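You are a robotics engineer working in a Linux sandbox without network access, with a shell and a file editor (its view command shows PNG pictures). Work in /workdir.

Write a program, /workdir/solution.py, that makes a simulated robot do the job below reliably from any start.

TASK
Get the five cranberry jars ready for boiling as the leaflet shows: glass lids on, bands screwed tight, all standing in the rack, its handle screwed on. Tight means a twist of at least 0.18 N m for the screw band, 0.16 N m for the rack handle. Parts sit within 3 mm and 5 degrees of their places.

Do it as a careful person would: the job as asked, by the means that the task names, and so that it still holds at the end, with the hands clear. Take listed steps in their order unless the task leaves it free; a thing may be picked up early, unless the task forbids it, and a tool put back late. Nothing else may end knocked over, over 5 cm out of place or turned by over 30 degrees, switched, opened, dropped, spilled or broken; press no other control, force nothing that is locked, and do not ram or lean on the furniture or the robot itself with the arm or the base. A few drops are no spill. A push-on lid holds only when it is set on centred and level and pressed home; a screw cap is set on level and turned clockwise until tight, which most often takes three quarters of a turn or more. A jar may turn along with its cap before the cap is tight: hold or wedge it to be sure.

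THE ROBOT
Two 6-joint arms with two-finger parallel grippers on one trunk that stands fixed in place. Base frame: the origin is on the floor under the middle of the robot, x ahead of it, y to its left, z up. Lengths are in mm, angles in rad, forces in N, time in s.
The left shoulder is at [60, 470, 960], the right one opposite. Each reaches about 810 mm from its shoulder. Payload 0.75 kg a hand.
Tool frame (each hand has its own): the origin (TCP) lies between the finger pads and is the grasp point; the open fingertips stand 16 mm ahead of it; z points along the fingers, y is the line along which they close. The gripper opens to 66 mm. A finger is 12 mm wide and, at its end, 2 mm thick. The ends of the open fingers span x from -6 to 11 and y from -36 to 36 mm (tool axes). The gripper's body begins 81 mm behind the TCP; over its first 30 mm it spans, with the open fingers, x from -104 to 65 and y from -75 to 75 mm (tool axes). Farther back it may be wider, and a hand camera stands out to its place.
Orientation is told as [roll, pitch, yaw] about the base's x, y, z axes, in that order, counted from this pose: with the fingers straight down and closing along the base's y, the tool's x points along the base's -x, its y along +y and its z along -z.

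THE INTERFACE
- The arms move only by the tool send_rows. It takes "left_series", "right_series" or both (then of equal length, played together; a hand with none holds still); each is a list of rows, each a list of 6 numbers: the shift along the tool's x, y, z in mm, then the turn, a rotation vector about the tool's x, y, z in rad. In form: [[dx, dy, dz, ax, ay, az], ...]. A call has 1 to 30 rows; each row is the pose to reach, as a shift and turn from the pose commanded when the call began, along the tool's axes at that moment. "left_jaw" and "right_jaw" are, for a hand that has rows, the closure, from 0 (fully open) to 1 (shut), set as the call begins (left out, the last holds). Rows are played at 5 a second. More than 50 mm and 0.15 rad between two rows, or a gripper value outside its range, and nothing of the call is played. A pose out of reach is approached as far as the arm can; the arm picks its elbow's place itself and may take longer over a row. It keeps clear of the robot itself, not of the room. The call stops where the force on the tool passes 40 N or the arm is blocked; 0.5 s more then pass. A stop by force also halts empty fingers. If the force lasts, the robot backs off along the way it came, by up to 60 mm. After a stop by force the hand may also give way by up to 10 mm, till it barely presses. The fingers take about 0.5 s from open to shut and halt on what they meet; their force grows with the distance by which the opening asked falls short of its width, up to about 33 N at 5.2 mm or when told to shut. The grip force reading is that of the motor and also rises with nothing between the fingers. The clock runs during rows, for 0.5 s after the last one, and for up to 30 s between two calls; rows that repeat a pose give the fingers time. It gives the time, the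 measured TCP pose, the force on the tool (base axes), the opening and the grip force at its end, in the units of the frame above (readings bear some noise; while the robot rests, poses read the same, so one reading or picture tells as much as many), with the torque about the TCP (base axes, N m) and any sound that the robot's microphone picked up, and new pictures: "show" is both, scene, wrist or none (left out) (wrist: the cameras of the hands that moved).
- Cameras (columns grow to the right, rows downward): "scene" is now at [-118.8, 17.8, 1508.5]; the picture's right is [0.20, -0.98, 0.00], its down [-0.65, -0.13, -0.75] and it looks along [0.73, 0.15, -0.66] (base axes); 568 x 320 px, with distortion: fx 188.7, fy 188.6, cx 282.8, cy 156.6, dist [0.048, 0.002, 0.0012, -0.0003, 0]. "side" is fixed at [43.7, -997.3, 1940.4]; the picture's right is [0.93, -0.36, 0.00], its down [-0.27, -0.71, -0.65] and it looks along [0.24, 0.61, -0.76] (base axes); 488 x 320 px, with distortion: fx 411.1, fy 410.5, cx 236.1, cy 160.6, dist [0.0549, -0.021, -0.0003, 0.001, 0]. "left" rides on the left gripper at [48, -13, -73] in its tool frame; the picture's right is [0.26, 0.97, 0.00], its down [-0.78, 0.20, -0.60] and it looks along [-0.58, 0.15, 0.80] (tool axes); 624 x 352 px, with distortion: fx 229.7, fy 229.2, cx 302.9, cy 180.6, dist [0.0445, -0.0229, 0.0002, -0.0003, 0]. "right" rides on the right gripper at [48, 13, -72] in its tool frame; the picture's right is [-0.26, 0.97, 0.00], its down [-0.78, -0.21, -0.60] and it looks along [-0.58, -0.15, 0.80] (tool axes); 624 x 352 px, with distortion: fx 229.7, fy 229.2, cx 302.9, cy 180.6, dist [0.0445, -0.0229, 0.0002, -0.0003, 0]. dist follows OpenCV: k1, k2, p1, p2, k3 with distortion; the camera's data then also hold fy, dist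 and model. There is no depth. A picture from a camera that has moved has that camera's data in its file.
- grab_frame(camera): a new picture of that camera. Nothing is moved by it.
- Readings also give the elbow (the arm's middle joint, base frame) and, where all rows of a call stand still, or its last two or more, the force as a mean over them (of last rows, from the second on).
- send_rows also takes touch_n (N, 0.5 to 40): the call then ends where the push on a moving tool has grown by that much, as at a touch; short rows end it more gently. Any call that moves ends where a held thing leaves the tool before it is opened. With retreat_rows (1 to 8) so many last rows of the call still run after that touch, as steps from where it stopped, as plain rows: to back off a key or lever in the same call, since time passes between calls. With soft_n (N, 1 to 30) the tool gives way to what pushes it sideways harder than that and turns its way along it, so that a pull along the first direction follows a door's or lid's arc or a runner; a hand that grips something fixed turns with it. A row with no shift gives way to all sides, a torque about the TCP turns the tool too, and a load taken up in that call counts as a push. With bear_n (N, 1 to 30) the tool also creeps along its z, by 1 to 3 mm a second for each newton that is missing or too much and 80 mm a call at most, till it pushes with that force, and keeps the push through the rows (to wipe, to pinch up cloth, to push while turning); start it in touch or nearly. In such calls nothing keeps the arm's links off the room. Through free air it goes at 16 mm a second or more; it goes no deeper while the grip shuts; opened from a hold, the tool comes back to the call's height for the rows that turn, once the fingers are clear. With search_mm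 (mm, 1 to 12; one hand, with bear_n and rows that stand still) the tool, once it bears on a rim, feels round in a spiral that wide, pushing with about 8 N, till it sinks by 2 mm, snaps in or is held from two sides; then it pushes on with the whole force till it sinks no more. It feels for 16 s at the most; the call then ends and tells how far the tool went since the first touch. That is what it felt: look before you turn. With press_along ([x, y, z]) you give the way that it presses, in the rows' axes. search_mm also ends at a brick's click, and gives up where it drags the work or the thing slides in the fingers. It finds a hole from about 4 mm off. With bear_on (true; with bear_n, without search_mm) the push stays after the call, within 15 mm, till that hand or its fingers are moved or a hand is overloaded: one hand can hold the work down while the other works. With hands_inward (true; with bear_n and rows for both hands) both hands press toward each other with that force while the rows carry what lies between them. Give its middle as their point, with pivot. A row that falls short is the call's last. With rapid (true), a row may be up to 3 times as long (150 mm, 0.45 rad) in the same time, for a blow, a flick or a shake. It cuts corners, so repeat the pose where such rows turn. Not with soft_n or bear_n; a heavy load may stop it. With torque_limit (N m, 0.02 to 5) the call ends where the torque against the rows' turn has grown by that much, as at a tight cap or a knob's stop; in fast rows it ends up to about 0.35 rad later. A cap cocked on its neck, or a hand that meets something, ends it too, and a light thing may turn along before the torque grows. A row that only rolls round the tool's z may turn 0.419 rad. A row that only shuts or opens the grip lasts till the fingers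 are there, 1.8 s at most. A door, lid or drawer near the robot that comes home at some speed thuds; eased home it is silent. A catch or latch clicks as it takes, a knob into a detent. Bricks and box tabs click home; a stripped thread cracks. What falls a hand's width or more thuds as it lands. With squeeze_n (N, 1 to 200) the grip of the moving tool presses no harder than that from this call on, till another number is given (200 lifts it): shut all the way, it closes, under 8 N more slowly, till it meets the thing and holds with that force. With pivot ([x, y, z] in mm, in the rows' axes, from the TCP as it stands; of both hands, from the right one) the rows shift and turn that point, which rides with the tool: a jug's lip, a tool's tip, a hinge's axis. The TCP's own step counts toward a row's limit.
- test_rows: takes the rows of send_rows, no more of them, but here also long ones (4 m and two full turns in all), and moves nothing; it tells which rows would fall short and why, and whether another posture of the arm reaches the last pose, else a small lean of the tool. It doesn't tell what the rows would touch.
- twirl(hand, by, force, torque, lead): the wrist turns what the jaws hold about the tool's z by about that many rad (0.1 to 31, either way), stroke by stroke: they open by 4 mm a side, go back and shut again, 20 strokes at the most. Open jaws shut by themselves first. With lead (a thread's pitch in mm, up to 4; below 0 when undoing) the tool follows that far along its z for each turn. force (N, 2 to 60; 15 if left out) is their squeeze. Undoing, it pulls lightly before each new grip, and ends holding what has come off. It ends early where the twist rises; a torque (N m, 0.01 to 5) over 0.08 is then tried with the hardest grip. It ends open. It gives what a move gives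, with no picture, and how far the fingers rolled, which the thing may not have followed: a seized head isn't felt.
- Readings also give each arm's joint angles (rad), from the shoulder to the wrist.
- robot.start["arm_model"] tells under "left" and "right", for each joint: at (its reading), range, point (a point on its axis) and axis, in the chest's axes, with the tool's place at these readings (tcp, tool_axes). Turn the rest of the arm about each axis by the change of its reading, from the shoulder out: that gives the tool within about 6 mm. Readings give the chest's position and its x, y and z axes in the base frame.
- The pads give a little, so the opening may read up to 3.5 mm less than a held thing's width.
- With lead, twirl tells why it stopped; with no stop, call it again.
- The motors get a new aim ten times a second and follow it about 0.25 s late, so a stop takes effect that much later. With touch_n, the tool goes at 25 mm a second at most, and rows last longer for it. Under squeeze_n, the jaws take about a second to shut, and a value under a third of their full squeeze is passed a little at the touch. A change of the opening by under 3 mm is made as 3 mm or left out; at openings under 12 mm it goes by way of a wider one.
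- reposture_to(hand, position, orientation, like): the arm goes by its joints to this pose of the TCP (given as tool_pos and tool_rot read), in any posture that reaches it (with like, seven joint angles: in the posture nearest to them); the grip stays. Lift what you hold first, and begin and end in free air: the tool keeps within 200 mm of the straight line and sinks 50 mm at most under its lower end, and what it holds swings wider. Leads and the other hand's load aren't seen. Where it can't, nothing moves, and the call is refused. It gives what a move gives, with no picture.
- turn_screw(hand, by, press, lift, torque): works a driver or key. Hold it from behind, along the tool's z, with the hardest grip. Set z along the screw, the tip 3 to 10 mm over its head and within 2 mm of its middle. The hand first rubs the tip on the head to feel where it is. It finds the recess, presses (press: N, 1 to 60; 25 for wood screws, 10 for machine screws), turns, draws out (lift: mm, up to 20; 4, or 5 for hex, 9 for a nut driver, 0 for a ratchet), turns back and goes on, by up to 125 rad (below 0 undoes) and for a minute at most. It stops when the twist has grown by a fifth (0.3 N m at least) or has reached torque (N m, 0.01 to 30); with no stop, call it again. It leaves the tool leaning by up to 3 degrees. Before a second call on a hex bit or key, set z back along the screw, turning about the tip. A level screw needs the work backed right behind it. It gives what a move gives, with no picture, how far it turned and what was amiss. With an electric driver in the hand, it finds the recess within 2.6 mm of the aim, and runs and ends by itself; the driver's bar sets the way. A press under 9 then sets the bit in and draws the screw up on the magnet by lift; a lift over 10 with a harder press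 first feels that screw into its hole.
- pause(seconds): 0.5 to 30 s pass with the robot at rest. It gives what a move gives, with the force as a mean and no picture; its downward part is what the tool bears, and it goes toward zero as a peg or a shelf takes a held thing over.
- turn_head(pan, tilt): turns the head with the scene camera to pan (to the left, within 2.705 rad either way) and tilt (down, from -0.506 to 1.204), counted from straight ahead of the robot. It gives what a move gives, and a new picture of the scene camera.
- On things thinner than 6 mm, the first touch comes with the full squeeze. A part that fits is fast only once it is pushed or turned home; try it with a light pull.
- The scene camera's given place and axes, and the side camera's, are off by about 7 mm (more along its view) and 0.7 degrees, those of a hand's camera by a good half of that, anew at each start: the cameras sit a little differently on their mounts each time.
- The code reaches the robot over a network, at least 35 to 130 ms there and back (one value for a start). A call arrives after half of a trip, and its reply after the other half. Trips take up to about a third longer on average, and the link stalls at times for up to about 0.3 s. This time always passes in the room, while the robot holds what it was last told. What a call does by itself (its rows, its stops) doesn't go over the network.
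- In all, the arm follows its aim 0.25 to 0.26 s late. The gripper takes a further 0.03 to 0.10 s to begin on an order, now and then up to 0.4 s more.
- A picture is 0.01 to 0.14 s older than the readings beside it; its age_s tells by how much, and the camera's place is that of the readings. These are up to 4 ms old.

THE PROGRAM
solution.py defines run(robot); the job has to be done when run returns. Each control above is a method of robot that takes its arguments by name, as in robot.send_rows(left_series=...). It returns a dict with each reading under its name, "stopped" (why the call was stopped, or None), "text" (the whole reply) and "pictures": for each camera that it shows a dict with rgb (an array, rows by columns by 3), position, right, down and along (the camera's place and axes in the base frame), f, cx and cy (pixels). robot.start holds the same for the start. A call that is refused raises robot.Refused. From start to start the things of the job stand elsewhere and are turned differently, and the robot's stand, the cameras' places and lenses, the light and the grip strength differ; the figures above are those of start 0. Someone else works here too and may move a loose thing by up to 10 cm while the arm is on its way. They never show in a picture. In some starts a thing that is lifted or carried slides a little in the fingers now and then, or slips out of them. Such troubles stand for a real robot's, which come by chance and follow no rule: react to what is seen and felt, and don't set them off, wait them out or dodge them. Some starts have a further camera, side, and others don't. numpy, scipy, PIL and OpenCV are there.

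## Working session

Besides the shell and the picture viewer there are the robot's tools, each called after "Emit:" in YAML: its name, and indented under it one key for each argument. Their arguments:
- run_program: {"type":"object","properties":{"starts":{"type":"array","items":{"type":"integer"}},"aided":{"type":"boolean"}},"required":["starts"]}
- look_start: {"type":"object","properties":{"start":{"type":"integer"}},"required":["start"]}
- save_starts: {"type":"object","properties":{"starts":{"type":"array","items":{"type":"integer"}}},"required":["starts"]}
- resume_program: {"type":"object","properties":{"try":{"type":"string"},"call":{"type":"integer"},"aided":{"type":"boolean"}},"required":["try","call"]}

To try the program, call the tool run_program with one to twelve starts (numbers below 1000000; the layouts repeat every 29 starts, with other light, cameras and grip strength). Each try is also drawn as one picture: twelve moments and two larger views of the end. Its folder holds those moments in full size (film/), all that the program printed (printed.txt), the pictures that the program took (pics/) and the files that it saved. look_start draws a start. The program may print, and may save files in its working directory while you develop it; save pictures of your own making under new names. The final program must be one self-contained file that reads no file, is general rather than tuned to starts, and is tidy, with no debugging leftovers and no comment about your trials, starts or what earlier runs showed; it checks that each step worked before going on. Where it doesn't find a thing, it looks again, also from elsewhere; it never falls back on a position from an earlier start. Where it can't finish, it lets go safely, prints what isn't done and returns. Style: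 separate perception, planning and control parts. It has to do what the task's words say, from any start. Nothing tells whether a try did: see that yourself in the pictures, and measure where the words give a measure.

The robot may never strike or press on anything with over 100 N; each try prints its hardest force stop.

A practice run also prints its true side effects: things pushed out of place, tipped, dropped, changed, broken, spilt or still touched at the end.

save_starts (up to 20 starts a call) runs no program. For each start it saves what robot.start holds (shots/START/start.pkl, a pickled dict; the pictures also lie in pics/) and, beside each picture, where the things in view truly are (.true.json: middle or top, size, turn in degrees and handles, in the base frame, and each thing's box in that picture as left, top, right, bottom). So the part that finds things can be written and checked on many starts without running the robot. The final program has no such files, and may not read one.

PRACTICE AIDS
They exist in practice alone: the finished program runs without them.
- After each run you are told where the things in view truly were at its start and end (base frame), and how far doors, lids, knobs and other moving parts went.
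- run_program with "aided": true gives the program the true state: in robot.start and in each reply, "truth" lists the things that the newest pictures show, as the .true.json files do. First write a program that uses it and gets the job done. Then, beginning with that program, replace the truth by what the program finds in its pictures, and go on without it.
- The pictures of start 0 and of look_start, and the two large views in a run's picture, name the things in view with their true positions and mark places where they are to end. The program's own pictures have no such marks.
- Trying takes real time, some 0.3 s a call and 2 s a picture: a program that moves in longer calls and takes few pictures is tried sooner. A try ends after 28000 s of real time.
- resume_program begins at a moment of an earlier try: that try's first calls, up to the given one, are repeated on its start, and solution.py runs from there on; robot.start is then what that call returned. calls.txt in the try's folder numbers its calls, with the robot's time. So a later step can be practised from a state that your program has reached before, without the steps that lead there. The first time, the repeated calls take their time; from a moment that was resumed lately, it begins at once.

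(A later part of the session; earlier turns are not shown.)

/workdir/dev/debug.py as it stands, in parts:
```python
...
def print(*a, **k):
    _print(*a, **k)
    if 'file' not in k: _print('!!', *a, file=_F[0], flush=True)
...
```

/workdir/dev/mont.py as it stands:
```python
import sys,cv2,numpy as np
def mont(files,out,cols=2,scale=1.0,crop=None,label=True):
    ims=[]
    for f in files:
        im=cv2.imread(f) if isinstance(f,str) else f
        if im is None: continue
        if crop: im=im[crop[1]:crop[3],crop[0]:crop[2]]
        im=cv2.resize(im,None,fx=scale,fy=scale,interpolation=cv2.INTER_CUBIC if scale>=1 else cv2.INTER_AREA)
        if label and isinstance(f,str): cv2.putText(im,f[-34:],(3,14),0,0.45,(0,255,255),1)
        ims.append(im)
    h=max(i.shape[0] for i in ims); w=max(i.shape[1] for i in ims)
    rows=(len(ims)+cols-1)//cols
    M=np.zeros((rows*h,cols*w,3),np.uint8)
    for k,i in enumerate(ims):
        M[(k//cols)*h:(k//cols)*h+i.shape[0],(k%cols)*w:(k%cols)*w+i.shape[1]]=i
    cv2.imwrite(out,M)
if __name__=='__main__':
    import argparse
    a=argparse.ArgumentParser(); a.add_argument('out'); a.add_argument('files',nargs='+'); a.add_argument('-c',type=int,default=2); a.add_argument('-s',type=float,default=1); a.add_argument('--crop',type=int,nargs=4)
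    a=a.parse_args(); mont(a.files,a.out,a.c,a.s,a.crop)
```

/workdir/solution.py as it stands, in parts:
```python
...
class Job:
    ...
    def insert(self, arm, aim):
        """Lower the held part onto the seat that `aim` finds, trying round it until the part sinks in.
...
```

View /workdir/view/a.png

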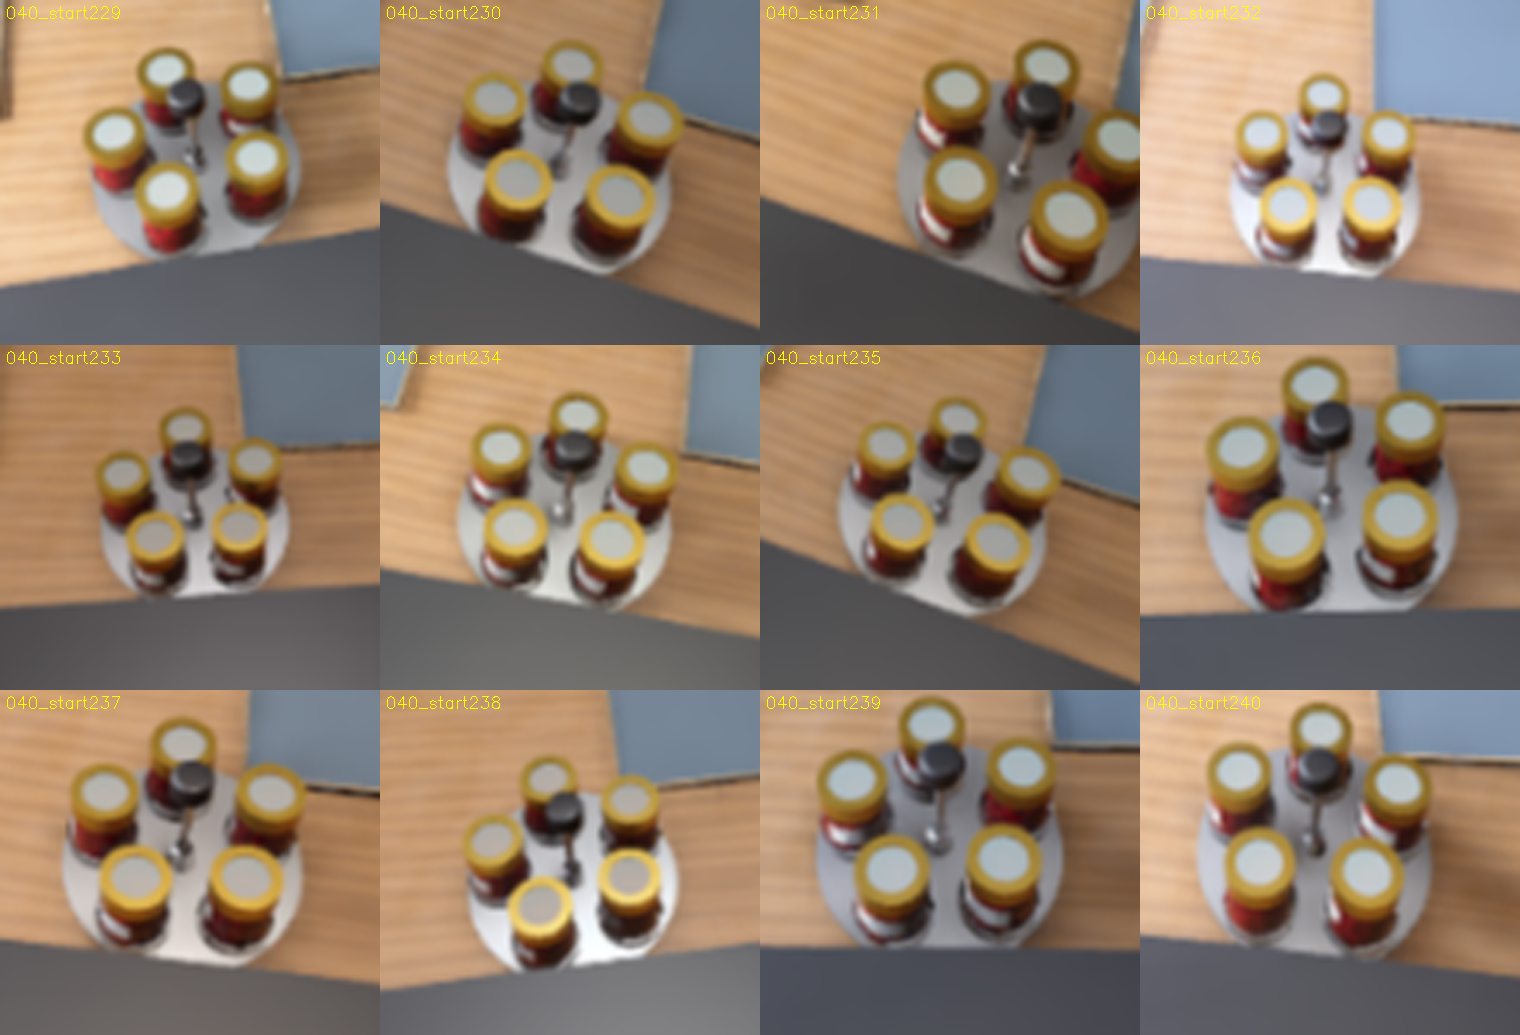

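```bash
cd /workdir && grep -n "def screw_tight" -A62 solution.py && grep -n "does not come tight" solution.py && awk '{print $4}' runs/040_start237/calls.txt | sort | uniq -c; ls runs/040_start237/pics/*.png | xargs -n1 basename | tr '\n' ' '
```

```text
1737:    def screw_tight(self, arm, centre, grip, force, strokes):
1738-        """Turn what the fingers hold until it is tight. The pressing keeps what is under it from turning along."""
1739-        stiff = False
1740-        for _ in range(strokes):
1741-            if arm.roll_left() < 1.2 or arm.has_slid(centre, 5.0):
1742-                self.regrip(arm, centre, grip)
1743-            if stiff and arm.wrench(1.2 * force):
1744-                return
1745-            stiff = not stiff and arm.stroke(force)
1746-        self.let_go(arm)
1747-        raise Setback("the thread does not come tight")
1748-
1749-    def tighten_band(self, well):
1750-        world = self.world
1751-        arm, seen_aslant = self.take_arm(nearer_side(world.rack.part(well).foot)), None
1752-        for _ in range(4):
1753-            expected = world.rack.part(well).foot
1754-            axes = wound_back(arm.side, expected)
1755-            view = self.look(arm, expected + (GRIPS[BAND].height + STAND_OFF) * UP - axes @ FINGERTIP, axes)
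1756-            before = world.measure_part(view, well, BANDED, spread([2.5, 2.5, 2.5], 0.02)) or seen_aslant
1757-            if before is not None and gap(before.foot, expected) < 10:
1758-                break
1759-            self.look_for_rack(arm)
1760-            seen_aslant = next(self.parts_seen(arm, well, BANDED), None)
1761-        else:
1762-            raise Setback("the band is not seen on its jar")
1763-        centre = before.foot * FLAT + (world.floor(arm.side) + STAGES[TIGHT][1] + DEEP_GRIP.height) * UP
1764-        self.take(arm, centre - axes @ ON_AXIS, axes, DEEP_GRIP)
1765-        self.screw_tight(arm, centre, DEEP_GRIP, 13.0, 10)
1766-        after = world.measure_part(self.let_go(arm), well, TIGHT, SEATED) or next(self.parts_seen(arm, well, TIGHT), None)
1767-        if after is None or after.foot[2] > max(before.foot[2] - 3, world.floor(arm.side) + STAGES[TIGHT][1] + 2.3):
1768-            raise Setback("the band is not seen to have gone down its thread")
1769-        world.advance(well, TIGHT)
1770-
1771-    # The handle
1772-
1773-    def locate_handle(self):
1774-        """The handle with two views of it from above. If it is not where it was, the hands look round for it."""
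1775-        world, search = self.world, self.views_around()
1776-        while True:
1777-            if world.handle is not None:
1778-                middle, height = world.handle.at(ROD_MIDDLE), world.handle.at(KNOB)[2] - TABLE + 130
1779-                arm = self.take_arm(nearer_side(middle))
1780-                views = [self.look(arm, *view_of(arm.side, middle, height, yaw)) for yaw in (-0.7, 0.7)]
1781-                if world.seek_handle(views):
1782-                    return world.handle, views
1783-            view = next(search, None)
1784-            if view is None:
1785-                raise Impasse("the handle was not found")
1786-            world.seek_handle([view])
1787-
1788-    def fetch_handle(self):
1789-        """Take the handle by its knob: directly if it stands, else by way of the other hand. Gives the arm."""
1790-        handle, views = self.locate_handle()
1791-        arm = self.take_arm(nearer_side(handle.at(ROD_MIDDLE)))
1792-        if handle.axis[2] > 0.7:
1793-            self.take_handle(arm, handle, plan_standing_grasp, GRIPS[HANDLE], OPEN)
1794-            arm.shift(30 * UP, step=10.0)
1795-            return arm
1796-        self.take_handle(arm, handle, plan_rod_grasp, next(self.rod_grips), 32.0)
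1797-        dangling = plan_dangling(arm.held, *arm.pose)
1798-        arm.shift(60 * UP, step=15.0)
1799-        if socket_meets_cloth(views, handle):
1747:        raise Setback("the thread does not come tight")
    598 send_rows
000_left.png 000_right.png 000_scene.png 000_side.png 002_right.png 004_right.png 005_right.png 007_right.png 008_right.png 011_left.png 012_left.png 014_left.png 015_left.png 016_left.png 018_left.png 033_left.png 034_left.png 035_left.png 041_left.png 048_left.png 049_left.png 055_left.png 061_left.png 063_left.png 069_left.png 075_left.png 077_left.png 082_left.png 088_left.png 089_left.png 095_left.png 101_left.png 104_right.png 108_right.png 113_right.png 114_right.png 124_right.png 125_right.png 130_right.png 134_right.png 135_right.png 144_right.png 145_right.png 147_right.png 151_right.png 156_right.png 157_right.png 163_right.png 167_right.png 170_left.png 171_left.png 172_left.png 173_left.png 174_left.png 175_left.png 177_left.png 179_right.png 180_right.png 185_right.png 189_right.png 190_right.png 195_right.png 200_right.png 201_right.png 206_right.png 211_right.png 212_right.png 217_right.png 221_right.png 223_left.png 228_left.png 232_left.png 233_left.png 237_left.png 243_left.png 245_left.png 311_left.png 312_left.png 356_left.png 358_left.png 403_left.png 408_right.png 461_right.png 462_right.png 554_right.png 556_right.png 571_right.png 575_left.png 576_left.png 577_left.png 584_right.png 590_right.png 597_right.png 598_right.png 607_right.png 609_right.png 610_right.png 651_right.png 
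```

```bash
cd /workdir && sed -n '/^class Job/,$p' solution.py | sed -n 1,420p
```

```text
class Job:
    """The leaflet's steps. Each is checked, and begun anew if it did not work."""

    def __init__(self, robot):
        state = dict(robot.start)
        self.arms = {side: Arm(robot, state, side) for side in SIDES}
        self.world = World()
        self.rod_grips = cycle(ROD_GRIPS)
        self.handle_tight = False

    def work(self):
        self.attempt(self.survey)
        self.attempt(self.draw_rack)
        while min(self.world.rack.stages) < BANDED:
            self.attempt(self.bring_part, min(self.world.rack.stages) + 1)
        for well in sorted(range(5), key=lambda well: -self.world.rack.part(well).foot[1]):
            if self.world.rack.stages[well] < TIGHT:
                self.attempt(self.tighten_band, well)
        self.attempt(self.tighten_handle, self.attempt(self.set_handle))

    def attempt(self, step, *arguments):
        reason = None
        for _ in range(10):
            try:
                if reason is not None:
                    self.free_hands()
                return step(*arguments)
            except Setback as setback:
                reason = setback
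                print("Once more, as", reason)
        raise Impasse(reason)

    def unfinished(self):
        stages = self.world.rack.stages if self.world.rack else (EMPTY,) * 5
        tasks = {FILLED: "jars to stand in the rack", COVERED: "lids to put on", BANDED: "bands to put on",
                 TIGHT: "bands to screw tight"}
        counts = {task: sum(reached < stage for reached in stages) for stage, task in tasks.items()}
        counts["handle to screw on"] = int(not self.handle_tight)
        return [f"{count} {task}" for task, count in counts.items() if count]

    # Moving about

    def way(self, arm, position, axes):
        points = hand_points(OPEN if arm.held is None else arm.width)
        if arm.held is not None:
            points = np.vstack([points, held_points(arm.held)])
        step = 34.0 if arm.held is None else 28.0
        return plan_way(arm.side, arm.joints, position, axes, points, self.world.obstacles(), step)

    def park(self, arm):
        position, axes = parking(arm.side)
        if np.linalg.norm(arm.pose[0] - position) > 40:
            arm.follow(self.way(arm, position, axes))

    def take_arm(self, side):
        """That arm, once the other one is out of its way."""
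        self.park(self.arms[OTHER[side]])
        return self.arms[side]

    def look(self, arm, position, axes):
        return arm.view_after(self.way(arm, position, axes), opening=OPEN if arm.held is None else None)

    def views_around(self):
        """Pictures of the whole table, one after the other, and then once more with the wrists turned."""
        for yaw in (0.0, 0.8):
            for side in SIDES:
                near = [view_of(side, np.array([250.0, y * OUTWARD[side], 0.0]), 230.0) for y in (330, 100)]
                for position, axes in lookouts(side) + near:
                    yield self.look(self.take_arm(side), position, axes @ turn(yaw * OUTWARD[side] * UP))

    # Taking and letting go

    def take(self, arm, position, axes, grip, opening=OPEN, hover=5.0):
        """Lower the open fingers round a thing and close them. They are put in line at the height `hover`."""
        tips, start = position + axes @ FINGERTIP, arm.pose
        arm.move(position + hover * UP, axes, step=10.0, opening=opening)
        left = arm.point(FINGERTIP)[2] - tips[2]
        for blocked in (hover + 6, 11, 11):
            if left < blocked and (left > 1.5 or gap(arm.point(FINGERTIP), tips) > 2.5):
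                left = arm.lower(FINGERTIP, tips)
        if left < grip.slack:
            arm.grip(0.0)
            if arm.holds(grip):
                return
            arm.grip(opening)
        arm.move(*start)
        raise Setback("the fingers did not get round the thing")

    def pick_up(self, arm, thing, position, axes, grip, opening=OPEN):
        self.take(arm, position, axes, grip, opening, hover=22.0)
        held = thing.in_frame(*arm.pose)
        held.foot[1], held.axis = 0.0, unit(held.axis * [1, 0, 1])
        arm.held, arm.held_width = held, arm.width

    def let_go(self, arm, opening=OPEN):
        """Open the fingers, draw them back and look at what they held."""
        position, axes = arm.pose
        arm.grip(opening)
        return arm.view_after(joint_line(arm.side, arm.joints, position - STAND_OFF * axes[:, 2], axes, 12.0))

    def set_aside(self, arm):
        """Stand what the hand holds on a free spot of the table. Gives it as it then stands."""
        held, obstacles = arm.held, self.world.obstacles()
        spot = free_spot(arm.side, obstacles)
        axes = plan_setting(arm.side, held, spot, obstacles)[1] if held.axis[2] < -0.5 else fingers_down(azimuth(arm.side, spot))
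        points = held_points(held)
        lowest = points[(points @ axes.T)[:, 2].argmin()]
        position = spot - axes @ held.at(held.shape.height / 2) * FLAT - (axes @ lowest)[2] * UP
        arm.follow(self.way(arm, position + 30 * UP, axes))
        arm.move(position + 8 * UP, axes, step=7.0)
        arm.lower(lowest, position + axes @ lowest - 2.5 * UP)
        thing = held.from_frame(*arm.pose)
        self.let_go(arm)
        if thing.shape is HANDLE:
            self.world.handle = thing
        else:
            self.world.loose.append(thing)
        return thing

    def free_hands(self):
        """After a setback: set down what is held, bar the upright handle, and look at the table under the hands."""
        for arm in self.arms.values():
            if arm.held is None and arm.width < OPEN - 10 and self.world.rack is not None:
                arm.grip(OPEN)
                self.world.notice(self.look(arm, *view_of(arm.side, arm.pose[0])))
            elif arm.held is not None and not (arm.held.shape is HANDLE and arm.held.axis[2] < -0.5):
                self.set_aside(arm)

    # The rack

    def survey(self):
        views = []
        for side in reversed(SIDES):
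            arm, replies = self.take_arm(side), []
            for pose in lookouts(side):
                self.look(arm, *pose)
                replies.append(dict(arm.state))
            calibrate_mount(arm.calibration, [View(arm.calibration, reply) for reply in replies])
            views += [View(arm.calibration, reply) for reply in replies]
        self.world = World()
        self.world.survey(views)
        if self.world.rack is None:
            raise Setback("the rack was not seen")

    def look_for_rack(self, arm):
        """Look for the rack from above, and if need be from around. Gives the view that shows it."""
        for pose in views_near(arm.side, self.world.rack.foot) + lookouts(arm.side):
            view = self.look(arm, *pose)
            if self.world.follow_rack(view):
                return view
        raise Setback("the rack is not where it was")

    def draw_rack(self):
        """Draw the rack by the collar of its stud out from between the trays, and turn one well away from the robot."""
        world = self.world
        arm = self.take_arm(nearer_side(world.rack.foot))
        for _ in range(3):
            expected = world.rack.foot
            position, axes = plan_rack_grasp(arm.side, expected)
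            if not world.follow_rack(self.look(arm, position - 70 * axes[:, 2], axes)):
                self.look_for_rack(arm)
            elif gap(world.rack.foot, expected) < 10:
                break
        else:
            raise Setback("the rack does not keep its place")
        self.take(arm, *plan_rack_grasp(arm.side, world.rack.foot), GRIPS[RACK], opening=46.0)
        twist = -wrap(world.rack.yaw, 0.4 * np.pi)
        axes = fingers_down(azimuth(arm.side, world.rack.foot) + twist)
        for leg in range(3):
            reached = arm.point(FINGERTIP)
            centre = (reached + (RACK_PLACE - reached) * X, RACK_PLACE, 2 * RACK_PLACE - reached)[leg]  # the drag holds the arm back
            if arm.holds(GRIPS[RACK]):
                tips = centre * FLAT + (TABLE + GRIPS[RACK].height - 1) * UP
                arm.move(tips - axes @ FINGERTIP, axes, step=14.0, swing=0.04, touching=True)
        world.rack = replace(world.rack, foot=arm.point(FINGERTIP) * FLAT + TABLE * UP, yaw=world.rack.yaw + twist)
        arm.relax()
        self.let_go(arm, 46.0)
        self.look_for_rack(arm)
        if gap(world.rack.foot, RACK_PLACE) > 18:
            raise Setback("the rack did not follow the hand")

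    # Jars, lids and bands

    def next_part(self, shape):
        """The loose part of that shape that is nearest to the rack. A lid that has fallen may lie upturned."""
        def known():
            return [thing for thing in self.world.loose if thing.shape is shape or (thing.shape, shape) == (UPTURNED, LID)]

        views = self.views_around()
        while not known():
            view = next(views, None)
            if view is None:
                raise Impasse(f"no loose {shape.name} was found")
            self.world.notice(view)
        return min(known(), key=lambda thing: gap(thing.foot, self.world.rack.foot))

    def bring_part(self, stage):
        world = self.world
        thing = self.next_part(STAGES[stage][0])
        arm = self.take_arm(nearer_side(thing.foot))
        if thing.shape is UPTURNED:
            self.turn_over(arm, thing)
            raise Setback("a lid had to be turned over first")
        well = choose_well(world.rack, stage, thing, arm.side)
        self.fetch(arm, thing, world.rack.part(well, stage).foot)
        if abs(arm.held.axis[0]) > STEEPEST_HOLD:
            self.fetch(arm, self.set_aside(arm), world.rack.part(well, stage).foot)
        try:
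            seat = self.insert(arm, lambda: self.aim_at_well(arm, well, stage))
            if not sits_right(world.measure_part(self.let_go(arm), well, stage, SEATED), seat):
                raise Setback(f"the {thing.shape.name} is not seen to sit right")
        except Setback:
            if not world.on_rack(arm.pose[0]) or not self.well_has_reached(arm, well, stage):
                raise
        world.advance(well, stage)

    def turn_over(self, arm, lid):
        """Take an upturned lid by its rim, and tip it right side up on the bare table."""
        spot = free_spot(arm.side, self.world.obstacles(but=lid))
        self.fetch(arm, lid, spot)
        for pose in (view_of(arm.side, spot, 130.0), plan_tipping(arm.side, spot)):
            arm.follow(self.way(arm, *pose))
        arm.grip(OPEN)
        self.world.notice(self.look(arm, *view_of(arm.side, spot)))

    def well_has_reached(self, arm, well, stage):
        """Whether two more views show the part of a stage in its place. If it sits askew, it counts as loose."""
        self.free_hands()
        parts = list(self.parts_seen(arm, well, stage))
        seat = self.world.rack_for(arm.side).part(well, stage).foot
        if len(parts) == 2 and any(sits_right(part, seat) for part in parts):
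            return True
        self.world.loose += parts[1:]
        return False

    def parts_seen(self, arm, well, stage):
        """The part of a stage as the views from two sides of its well show it, if they do."""
        for yaw in (0.7, -0.7):
            view = self.look(arm, *view_of(arm.side, self.world.rack.part(well).foot, 150.0, yaw))
            self.world.follow_rack(view)
            part = self.world.measure_part(view, well, stage, SEATED)
            if part is not None:
                yield part

    def fetch(self, arm, thing, seat):
        """Look at a loose part from close by, and take it if it is still there."""
        world, grasp = self.world, None
        for _ in range(4):
            before, grasp = grasp, plan_grasp(arm.side, thing, seat, world.obstacles(but=thing))
            if grasp is None:
                raise Impasse(f"a {thing.shape.name} is out of reach")
            position, axes = grasp
            if before is not None and gap(position, before[0]) < 10 and np.abs(axes - before[1]).max() < 0.25:
                break
            view = self.look(arm, position - STAND_OFF * axes[:, 2], axes)
            seen = world.measure(view, thing)
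            if seen is None:
                world.loose.remove(thing)
                world.notice(view)
                world.notice(self.look(arm, *view_of(arm.side, thing.foot)))
                raise Setback(f"the {thing.shape.name} is not where it was")
            thing.foot = seen.foot
            world.notice(view)
        self.pick_up(arm, thing, *grasp, GRIPS[thing.shape])
        world.loose.remove(thing)

    def aim_at_well(self, arm, well, stage):
        """Look at the held part and at what it is to sit on. Gives its seat, if need be from the rack's place alone."""
        world, rack_is_checked = self.world, False
        viewpoint = np.array([0.0, 0.0, 45.0] if stage == FILLED else [6.0, -58.0 * OUTWARD[arm.side], 50.0])
        for _ in range(4):
            expected = world.rack_for(arm.side).part(well, stage).foot
            setting = plan_setting(arm.side, arm.held, expected, world.obstacles(but=well))
            if setting is None:
                raise Setback("the well is out of reach with this grasp")
            position, axes = setting
            view = self.look(arm, position - axes @ viewpoint, axes)
            arm.held = view.held = measure_held([view], arm.held)
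            seat = world.measure_seat(view, well, stage)
            if seat is not None and gap(seat, expected) < 10:
                return seat
            if seat is None and rack_is_checked:
                return expected
            self.look_for_rack(arm)
            rack_is_checked = True
        raise Setback("the seat is not seen")

    def insert(self, arm, aim):
        """Lower the held part onto the seat that `aim` finds, trying round it until the part sinks in.

        After each ring of places it goes back to where it got lowest, and that level may then count as its seat.
        """
        (depth, margin, spacing), lowest, best = FITS[arm.held.shape], np.inf, None
        for count, place in enumerate(probing_pattern(spacing)):
            offset = best if place is None else place
            if count % 3 == 0:
                seat = aim()
                foot, axes = arm.held.foot, upright(arm.held, arm.pose[1])
                above = [seat + (depth + height) * UP - axes @ foot for height in (16, 7)]
                path = joint_line(arm.side, arm.joints, above[0], axes, 14.0)
                arm.follow(path + joint_line(arm.side, path[-1], above[1], axes, 5.0))
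            arm.lower(foot, seat + offset + (depth - 7.5) * UP)
            for _ in range(2):
                if 1.5 < arm.point(foot)[2] - seat[2] < max(depth - 3, margin):
                    arm.lower(foot, seat + offset - 2.5 * UP)
            rest = arm.point(foot)[2] - seat[2]
            if rest < margin or (place is None and rest < min(lowest + 1.5, margin + 3)):
                return seat
            if rest < lowest:
                lowest, best = rest, offset
            arm.hoist(foot, seat[2] + depth + 8)
        raise Setback(f"the {arm.held.shape.name} does not sink in")

    # Screwing

    def regrip(self, arm, centre, grip):
        """Open the fingers, turn the wrist back and take hold again at the centre."""
        arm.grip(min(OPEN, grip.width + 24))
        if arm.roll_left() < 3.0:
            arm.wind_back()
        if arm.point(ON_AXIS)[2] < centre[2] - 3:
            arm.hoist(ON_AXIS, centre[2] + 6)
        for _ in range(2):
            if arm.point(ON_AXIS)[2] > centre[2] + 2:
                arm.lower(ON_AXIS, centre)
        arm.trim(ON_AXIS, centre)
        arm.grip(0.0)
        if not arm.holds(grip):
            raise Setback("the fingers lost what they were turning")

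    def screw_tight(self, arm, centre, grip, force, strokes):
        """Turn what the fingers hold until it is tight. The pressing keeps what is under it from turning along."""
        stiff = False
        for _ in range(strokes):
            if arm.roll_left() < 1.2 or arm.has_slid(centre, 5.0):
                self.regrip(arm, centre, grip)
            if stiff and arm.wrench(1.2 * force):
                return
            stiff = not stiff and arm.stroke(force)
        self.let_go(arm)
        raise Setback("the thread does not come tight")

    def tighten_band(self, well):
        world = self.world
        arm, seen_aslant = self.take_arm(nearer_side(world.rack.part(well).foot)), None
        for _ in range(4):
            expected = world.rack.part(well).foot
            axes = wound_back(arm.side, expected)
            view = self.look(arm, expected + (GRIPS[BAND].height + STAND_OFF) * UP - axes @ FINGERTIP, axes)
            before = world.measure_part(view, well, BANDED, spread([2.5, 2.5, 2.5], 0.02)) or seen_aslant
            if before is not None and gap(before.foot, expected) < 10:
                break
            self.look_for_rack(arm)
            seen_aslant = next(self.parts_seen(arm, well, BANDED), None)
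        else:
            raise Setback("the band is not seen on its jar")
        centre = before.foot * FLAT + (world.floor(arm.side) + STAGES[TIGHT][1] + DEEP_GRIP.height) * UP
        self.take(arm, centre - axes @ ON_AXIS, axes, DEEP_GRIP)
        self.screw_tight(arm, centre, DEEP_GRIP, 13.0, 10)
        after = world.measure_part(self.let_go(arm), well, TIGHT, SEATED) or next(self.parts_seen(arm, well, TIGHT), None)
        if after is None or after.foot[2] > max(before.foot[2] - 3, world.floor(arm.side) + STAGES[TIGHT][1] + 2.3):
            raise Setback("the band is not seen to have gone down its thread")
        world.advance(well, TIGHT)

    # The handle

    def locate_handle(self):
        """The handle with two views of it from above. If it is not where it was, the hands look round for it."""
        world, search = self.world, self.views_around()
        while True:
            if world.handle is not None:
                middle, height = world.handle.at(ROD_MIDDLE), world.handle.at(KNOB)[2] - TABLE + 130
                arm = self.take_arm(nearer_side(middle))
                views = [self.look(arm, *view_of(arm.side, middle, height, yaw)) for yaw in (-0.7, 0.7)]
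                if world.seek_handle(views):
                    return world.handle, views
            view = next(search, None)
            if view is None:
                raise Impasse("the handle was not found")
            world.seek_handle([view])

    def fetch_handle(self):
        """Take the handle by its knob: directly if it stands, else by way of the other hand. Gives the arm."""
        handle, views = self.locate_handle()
        arm = self.take_arm(nearer_side(handle.at(ROD_MIDDLE)))
        if handle.axis[2] > 0.7:
            self.take_handle(arm, handle, plan_standing_grasp, GRIPS[HANDLE], OPEN)
            arm.shift(30 * UP, step=10.0)
            return arm
        self.take_handle(arm, handle, plan_rod_grasp, next(self.rod_grips), 32.0)
        dangling = plan_dangling(arm.held, *arm.pose)
        arm.shift(60 * UP, step=15.0)
        if socket_meets_cloth(views, handle):
            self.free_socket(arm, dangling)
        return self.hand_over(arm, self.arms[OTHER[arm.side]])

    def take_handle(self, arm, handle, plan, grip, opening):
        """Look at the handle from close by, and take it if it is still there."""
        position, axes = plan(arm.side, handle, grip)
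        view = self.look(arm, position - STAND_OFF * axes[:, 2], axes)
        handle = fit_handle([view], handle, spread([3.0, 3.0, 1.0], 0.012, 0.04))
        if handle is None:
            raise Setback("the handle is not where it was")
        self.pick_up(arm, handle, *plan(arm.side, handle, grip), grip, opening)
        self.world.handle = None

    def free_socket(self, arm, pose):
        """Shake off the cloth, in which the socket may stick, over the place where both lay. The other hand watches."""
        arm.follow(self.way(arm, *pose))
        watcher, socket = self.arms[OTHER[arm.side]], arm.point(arm.held.foot)
        for _ in range(60):
            if not cloth_hangs_from(self.look(watcher, *plan_watching(watcher.side, socket)), socket):
                return self.park(watcher)
            arm.flick(95 * arm.pose[1] @ arm.held.axis)
            arm.move(*pose)
        raise Impasse("the cloth does not come off the handle")

    def hand_over(self, giver, taker):
        giver.follow(self.way(giver, *plan_handover(giver.side, giver.held)))
        handle = giver.held.from_frame(*giver.pose)
```

```bash
cd /workdir && P=runs/040_start237/pics && python3 dev/mont.py view/a.png $P/461_right.png $P/462_right.png $P/554_right.png $P/556_right.png $P/571_right.png $P/651_right.png -c 2 -s 1.2 && sed -n '/def stroke/,/^    def flick/p' solution.py | head -90; sed -n '400,530p' runs/040_start237/calls.txt | awk '{printf "%s:%s ", $1,$2}'
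```

```text
    def stroke(self, force):
        """Press and turn clockwise as far as the wrist goes, or till the fingers slide. Tells whether it got stiff."""
        start, stiff = self.point(ON_AXIS), False
        while self.roll_left() > 0.7 and not stiff and not self.has_slid(start, 7.0):
            self.press(force)
            stiff = self.roll(min(self.roll_left() - 0.5, 2.75), 0.26, torque_limit=STIFF) or self.twist > STIFF + 0.04
        self.relax()
        return stiff

    def wrench(self, force):
        """Press and twist bit by bit, as a stop in full turn swings back.

        Tells whether the full torque was read twice, or once by more than the noise.
        """
        start, met = self.point(ON_AXIS), 0
        self.press(force)
        if not self.has_slid(start, 6.0):
            self.roll(0.7, 0.05, torque_limit=STIFF)
        for _ in range(8):
            if met < 2 and not self.has_slid(start, 6.0):
                self.press(force)
                self.roll(max(TIGHTENING + 0.17 - self.twist, 0.1) / STIFFNESS[5], 0.02)
                met += sum(self.twist >= TIGHTENING + margin for margin in (0.0, TWIST_NOISE))
        self.relax()
        return met >= 2


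# ======================================================================================
# Control: the job
# ======================================================================================

# How far a part sinks once it is in line with its seat, the height over its seat at which it still
# counts as sunk in, and the step of the search for that line.
Fit = namedtuple("Fit", "depth margin spacing")
FITS = {JAR: Fit(17.0, 6.0, 2.5), LID: Fit(4.8, 2.2, 2.0), BAND: Fit(10.0, 4.0, 1.8), HANDLE: Fit(8.5, 4.0, 2.0)}
SEATED = spread([2.5, 2.5, 2.5], 0.04)  # how far a part that was let go may be from its seat
STEEPEST_HOLD = 0.25  # a part that had to be taken with more lean is set down and taken anew


class Job:
    """The leaflet's steps. Each is checked, and begun anew if it did not work."""

    def __init__(self, robot):
        state = dict(robot.start)
        self.arms = {side: Arm(robot, state, side) for side in SIDES}
        self.world = World()
        self.rod_grips = cycle(ROD_GRIPS)
        self.handle_tight = False

    def work(self):
        self.attempt(self.survey)
        self.attempt(self.draw_rack)
        while min(self.world.rack.stages) < BANDED:
            self.attempt(self.bring_part, min(self.world.rack.stages) + 1)
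        for well in sorted(range(5), key=lambda well: -self.world.rack.part(well).foot[1]):
            if self.world.rack.stages[well] < TIGHT:
                self.attempt(self.tighten_band, well)
        self.attempt(self.tighten_handle, self.attempt(self.set_handle))

    def attempt(self, step, *arguments):
        reason = None
        for _ in range(10):
            try:
                if reason is not None:
                    self.free_hands()
                return step(*arguments)
            except Setback as setback:
                reason = setback
                print("Once more, as", reason)
        raise Impasse(reason)

    def unfinished(self):
        stages = self.world.rack.stages if self.world.rack else (EMPTY,) * 5
        tasks = {FILLED: "jars to stand in the rack", COVERED: "lids to put on", BANDED: "bands to put on",
                 TIGHT: "bands to screw tight"}
        counts = {task: sum(reached < stage for reached in stages) for stage, task in tasks.items()}
        counts["handle to screw on"] = int(not self.handle_tight)
        return [f"{count} {task}" for task, count in counts.items() if count]

    # Moving about

    def way(self, arm, position, axes):
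        points = hand_points(OPEN if arm.held is None else arm.width)
        if arm.held is not None:
            points = np.vstack([points, held_points(arm.held)])
        step = 34.0 if arm.held is None else 28.0
        return plan_way(arm.side, arm.joints, position, axes, points, self.world.obstacles(), step)

    def park(self, arm):
        position, axes = parking(arm.side)
400:769.3 401:770.7 402:771.7 403:773.1 404:774.2 405:775.2 406:776.5 407:777.7 408:778.7 409:779.9 410:781.5 411:783.4 412:785.2 413:786.9 414:788.1 415:789.5 416:790.5 417:793.4 418:795.0 419:796.6 420:797.6 421:798.8 422:800.4 423:802.0 424:803.3 425:805.1 426:806.7 427:807.7 428:809.1 429:810.2 430:814.0 431:815.0 432:816.0 433:817.0 434:818.1 435:821.7 436:822.9 437:824.1 438:825.7 439:827.3 440:828.5 441:830.3 442:831.7 443:832.8 444:836.5 445:837.6 446:838.8 447:840.0 448:842.0 449:843.5 450:844.5 451:845.7 452:846.9 453:847.9 454:848.9 455:849.9 456:851.1 457:852.4 458:854.4 459:855.8 460:856.8 461:860.8 462:861.8 463:863.0 464:865.1 465:867.1 466:868.4 467:870.5 468:871.9 469:872.9 470:874.8 471:875.8 472:876.8 473:878.1 474:879.1 475:880.1 476:881.1 477:882.1 478:883.1 479:884.1 480:886.1 481:887.1 482:888.3 483:889.5 484:891.5 485:892.9 486:893.9 487:895.8 488:896.8 489:897.8 490:899.0 491:900.0 492:901.2 493:902.5 494:904.5 495:905.9 496:906.9 497:911.9 498:912.9 499:914.1 500:915.8 501:920.4 502:924.7 503:926.5 504:927.9 505:929.3 506:930.3 507:931.4 508:932.9 509:933.9 510:934.9 511:936.0 512:937.0 513:938.1 514:939.3 515:940.3 516:941.5 517:943.1 518:947.8 519:952.3 520:955.2 521:958.8 522:964.1 523:965.5 524:967.9 525:969.4 526:971.0 527:974.0 528:978.7 529:980.7 530:985.4 
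```

View /workdir/view/a.png

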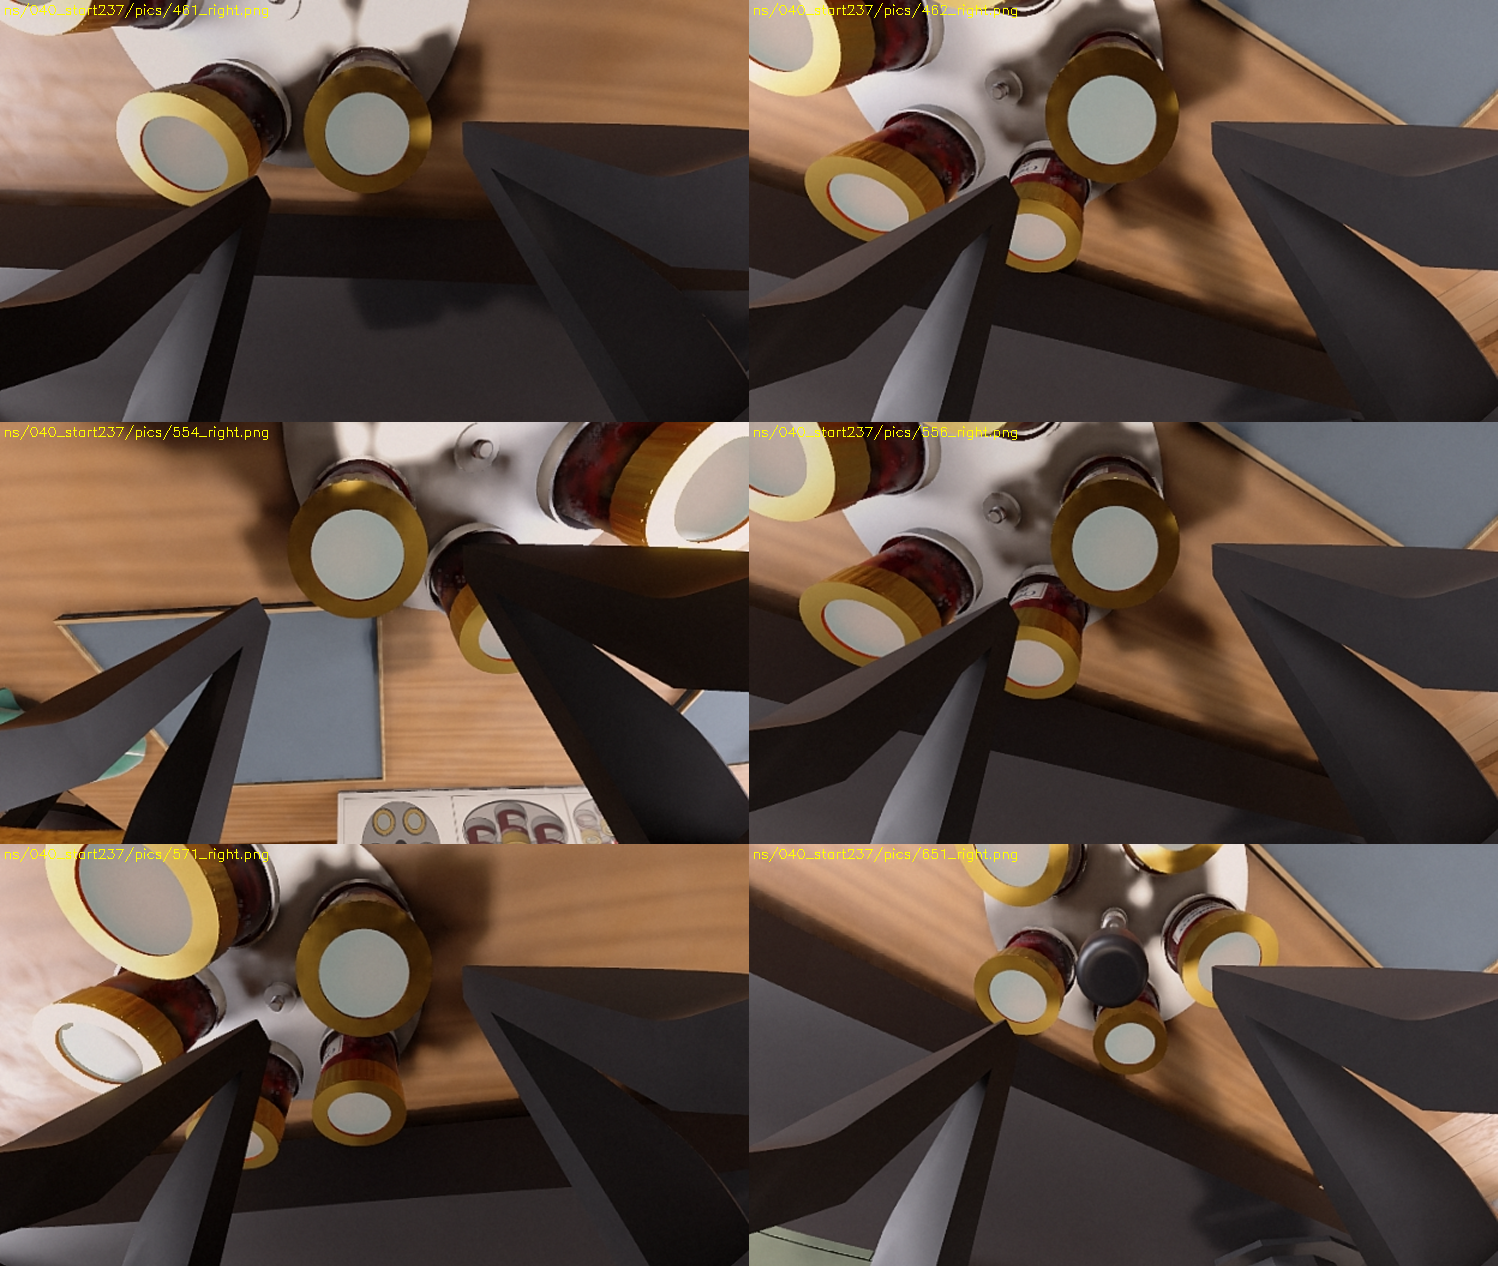

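```bash
cd /workdir && for s in 232 240; do ls runs/040_start$s/pics/*.png | xargs -n1 basename | tail -26 | tr '\n' ' '; echo; done
python3 - <<'E'
import glob,sys
sys.path.insert(0,'dev')
from mont import mont
f=[]
for s in (232,240):
    p=sorted(glob.glob(f'runs/040_start{s}/pics/*.png'))
    mont(p[-24:],f'view/h{s}.png',cols=5,scale=0.5)
import numpy as np
ends={229:((312,1),[(315,72),(247,28),(379,19),(349,-59),(267,-55)]),230:((304,6),[(339,-58),(240,37),(373,19),(312,77),(255,-47)]),
231:((307,13),[(378,14),(328,-56),(329,80),(249,56),(250,-29)]),232:((303,1),[(374,7),(331,-63),(319,71),(242,37),(251,-45)]),
233:((309,9),[(381,12),(334,-59),(326,78),(249,46),(254,-38)]),234:((303,7),[(374,9),(242,48),(323,75),(328,-61),(247,-37)]),
235:((311,8),[(324,77),(248,41),(380,20),(344,-56),(261,-43)]),236:((303,8),[(373,21),(240,41),(314,78),(336,-56),(253,-43)]),
237:((308,-2),[(379,6),(246,34),(322,67),(338,-69),(256,-51)]),238:((303,7),[(374,22),(238,36),(310,77),(338,-56),(256,-45)]),
239:((302,2),[(372,9),(240,38),(316,73),(331,-64),(249,-46)]),240:((302,8),[(244,50),(325,-61),(373,7),(323,76),(245,-35)])}
yaw={229:69,230:-79,231:-90,232:-85,233:-87,234:-88,235:-81,236:-80,237:-84,238:-79,239:-84,240:-90}
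for s,(c,J) in ends.items():
    a=np.radians(yaw[s]+90+72*np.arange(5)); W=np.array(c)+71*np.c_[np.cos(a),np.sin(a)]
    print(s,[round(float(np.linalg.norm(W-j,axis=1).min()),1) for j in J])
E
grep -n "WELL" solution.py | head -5
```

```text
440_right.png 443_right.png 446_right.png 449_right.png 453_right.png 456_right.png 459_right.png 462_right.png 465_right.png 468_right.png 471_right.png 475_right.png 478_right.png 481_right.png 484_right.png 487_right.png 490_right.png 493_right.png 496_right.png 500_right.png 506_right.png 513_right.png 514_right.png 525_right.png 528_right.png 565_right.png 
291_left.png 293_left.png 327_left.png 328_left.png 379_left.png 380_left.png 408_left.png 412_right.png 438_right.png 441_right.png 466_right.png 468_left.png 469_left.png 470_left.png 471_left.png 477_left.png 478_left.png 479_left.png 480_left.png 481_left.png 489_right.png 496_right.png 497_right.png 508_right.png 511_right.png 544_right.png 
229 [0.7, 2.0, 1.6, 1.7, 0.9]
230 [2.0, 1.1, 0.9, 0.8, 1.2]
231 [1.0, 1.7, 0.5, 1.4, 0.5]
232 [0.3, 1.4, 0.8, 0.6, 1.7]
233 [1.3, 1.8, 1.4, 1.7, 2.3]
234 [0.5, 2.5, 0.5, 1.5, 0.3]
235 [2.2, 0.8, 1.4, 1.1, 0.8]
236 [0.7, 2.0, 1.2, 1.4, 0.7]
237 [0.7, 0.7, 0.9, 2.4, 1.7]
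238 [2.0, 1.2, 1.7, 1.1, 1.4]
239 [0.7, 0.7, 1.7, 1.1, 0.5]
240 [0.6, 1.8, 1.0, 1.1, 1.3]
44:WELL = Shape("well", 30.3, 21.0, ((30.3, 20.7, "all"), (28.0, 4.5, "far"), (30.0, 3.5, "facing")), ())
50:WELL_CIRCLE = 71.5  # distance of the wells from the rack's stud
55:STAGES = ((WELL, 0.0), (JAR, 4.0), (LID, 66.0), (BAND, 66.0), (BAND, 61.0))
75:        return Thing(shape, self.at(height) + WELL_CIRCLE * (out - self.axis * (out @ self.axis)), self.axis)
738:        racks = [find_rack(view, (EMPTY,) * 5, 0.3) for view in dict.fromkeys(fix.view for fix in fixes if fix.shape is WELL)]
```

View /workdir/view/h232.png

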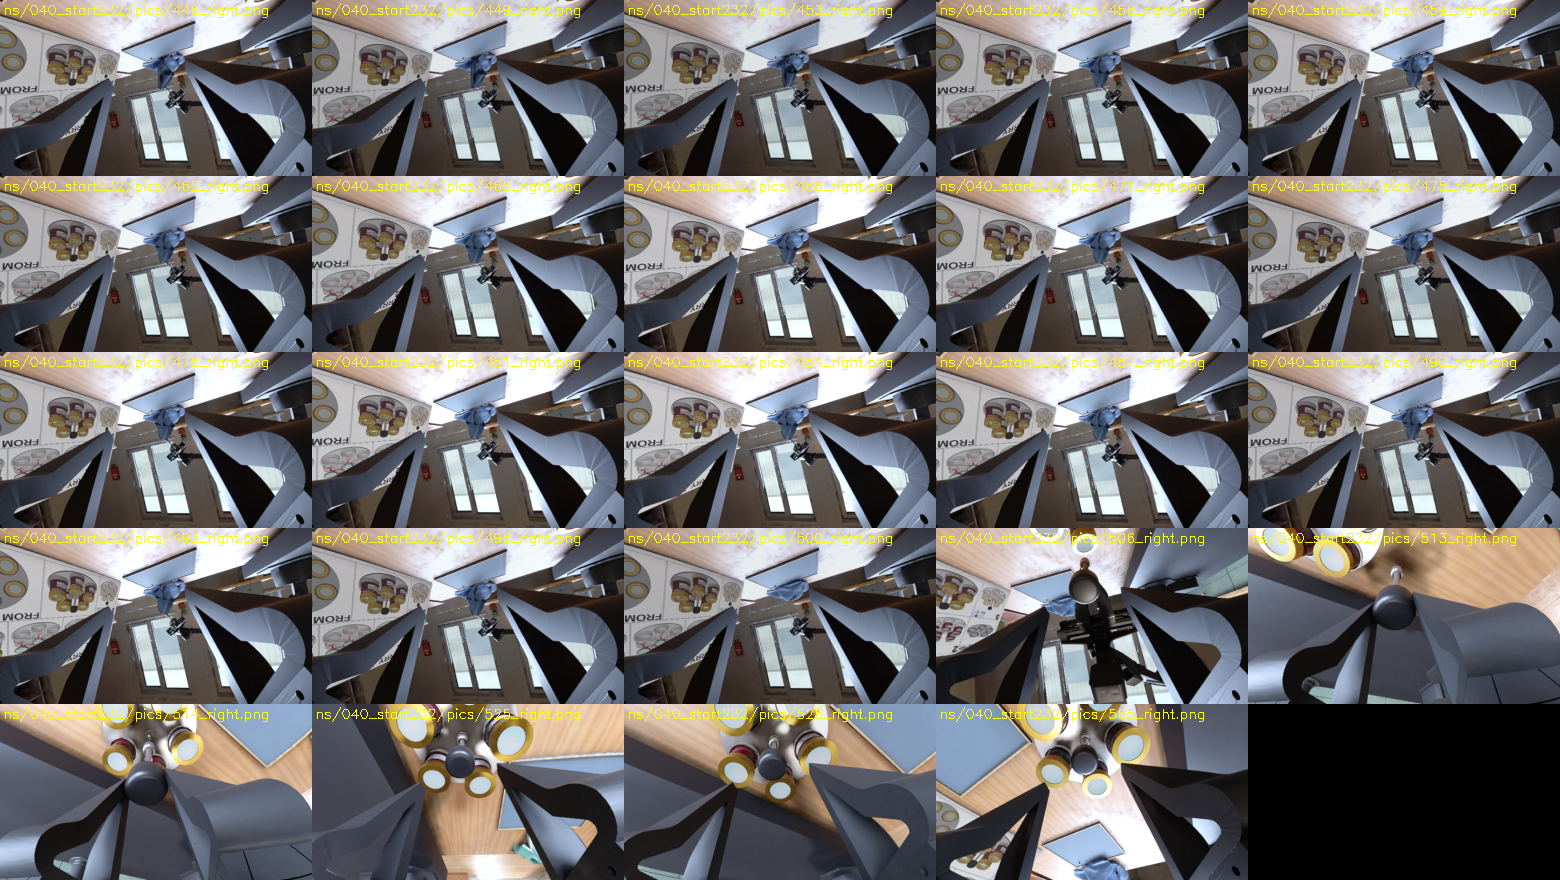

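View /workdir/view/h240.png

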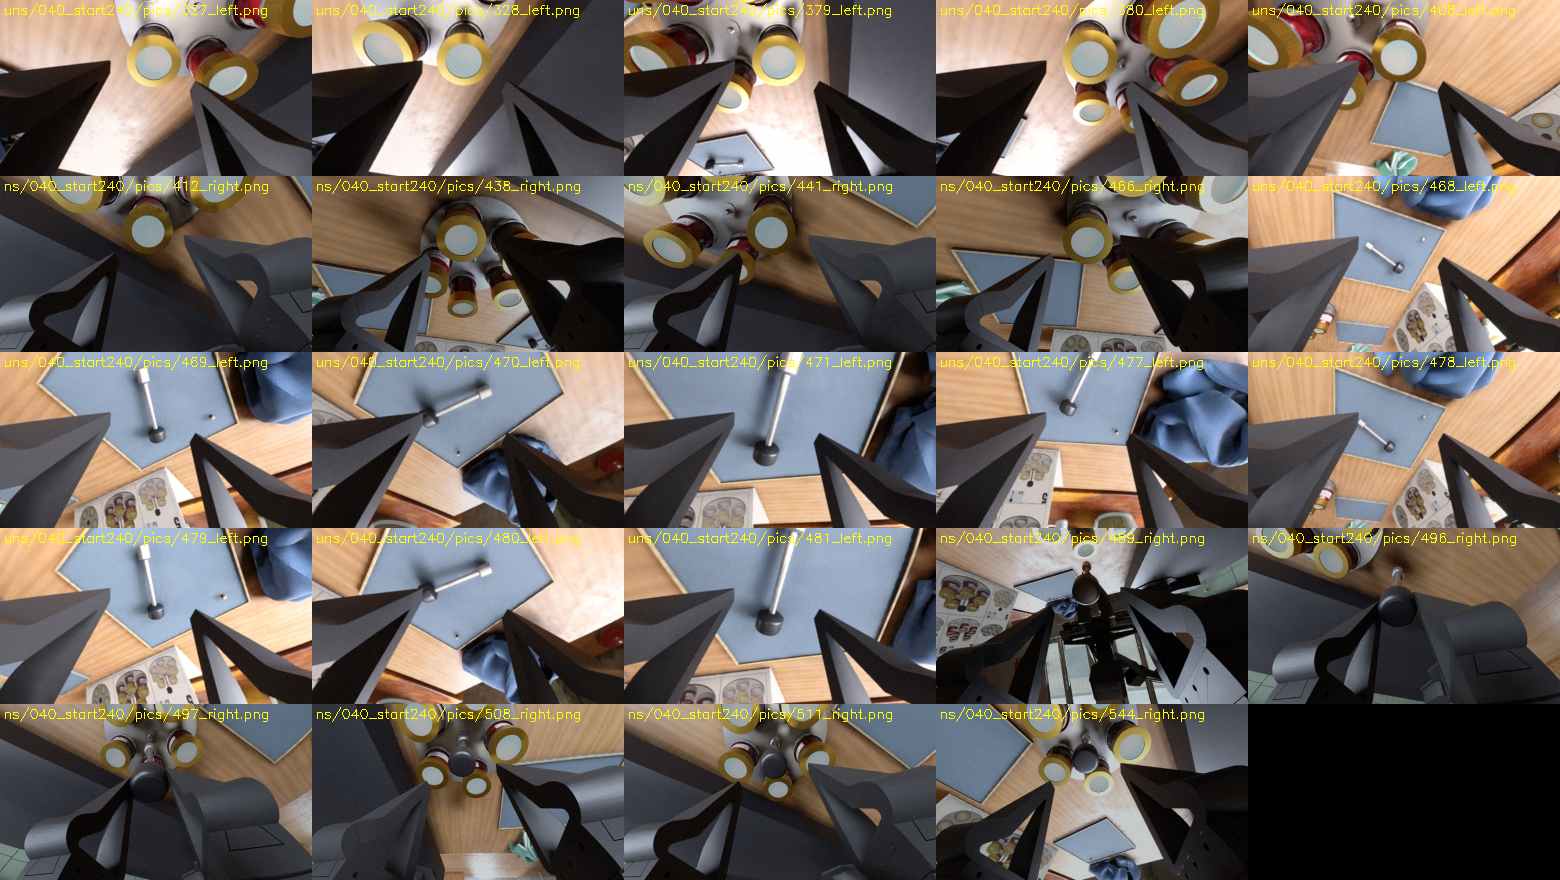

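```bash
cd /workdir && F=runs/040_start232/film && python3 dev/mont.py view/a.png $(ls $F/*.png | head -1) $(ls $F/*.png | tail -1) -c 2 -s 1.3; ls runs/040_start232/pics/*.png | xargs -n1 basename | tail -42 | head -20 | tr '\n' ' '; for d in runs/040_start*; do echo $d $(ls $d/pics/*.png | wc -l); done
```

```text
321_left.png 325_right.png 354_right.png 356_right.png 404_right.png 407_left.png 408_left.png 410_left.png 418_left.png 419_left.png 420_left.png 421_left.png 423_left.png 431_right.png 434_right.png 437_right.png 440_right.png 443_right.png 446_right.png 449_right.png runs/040_start229 87
runs/040_start230 89
runs/040_start231 90
runs/040_start232 113
runs/040_start233 90
runs/040_start234 89
runs/040_start235 86
runs/040_start236 83
runs/040_start237 98
runs/040_start238 85
runs/040_start239 85
runs/040_start240 101
```

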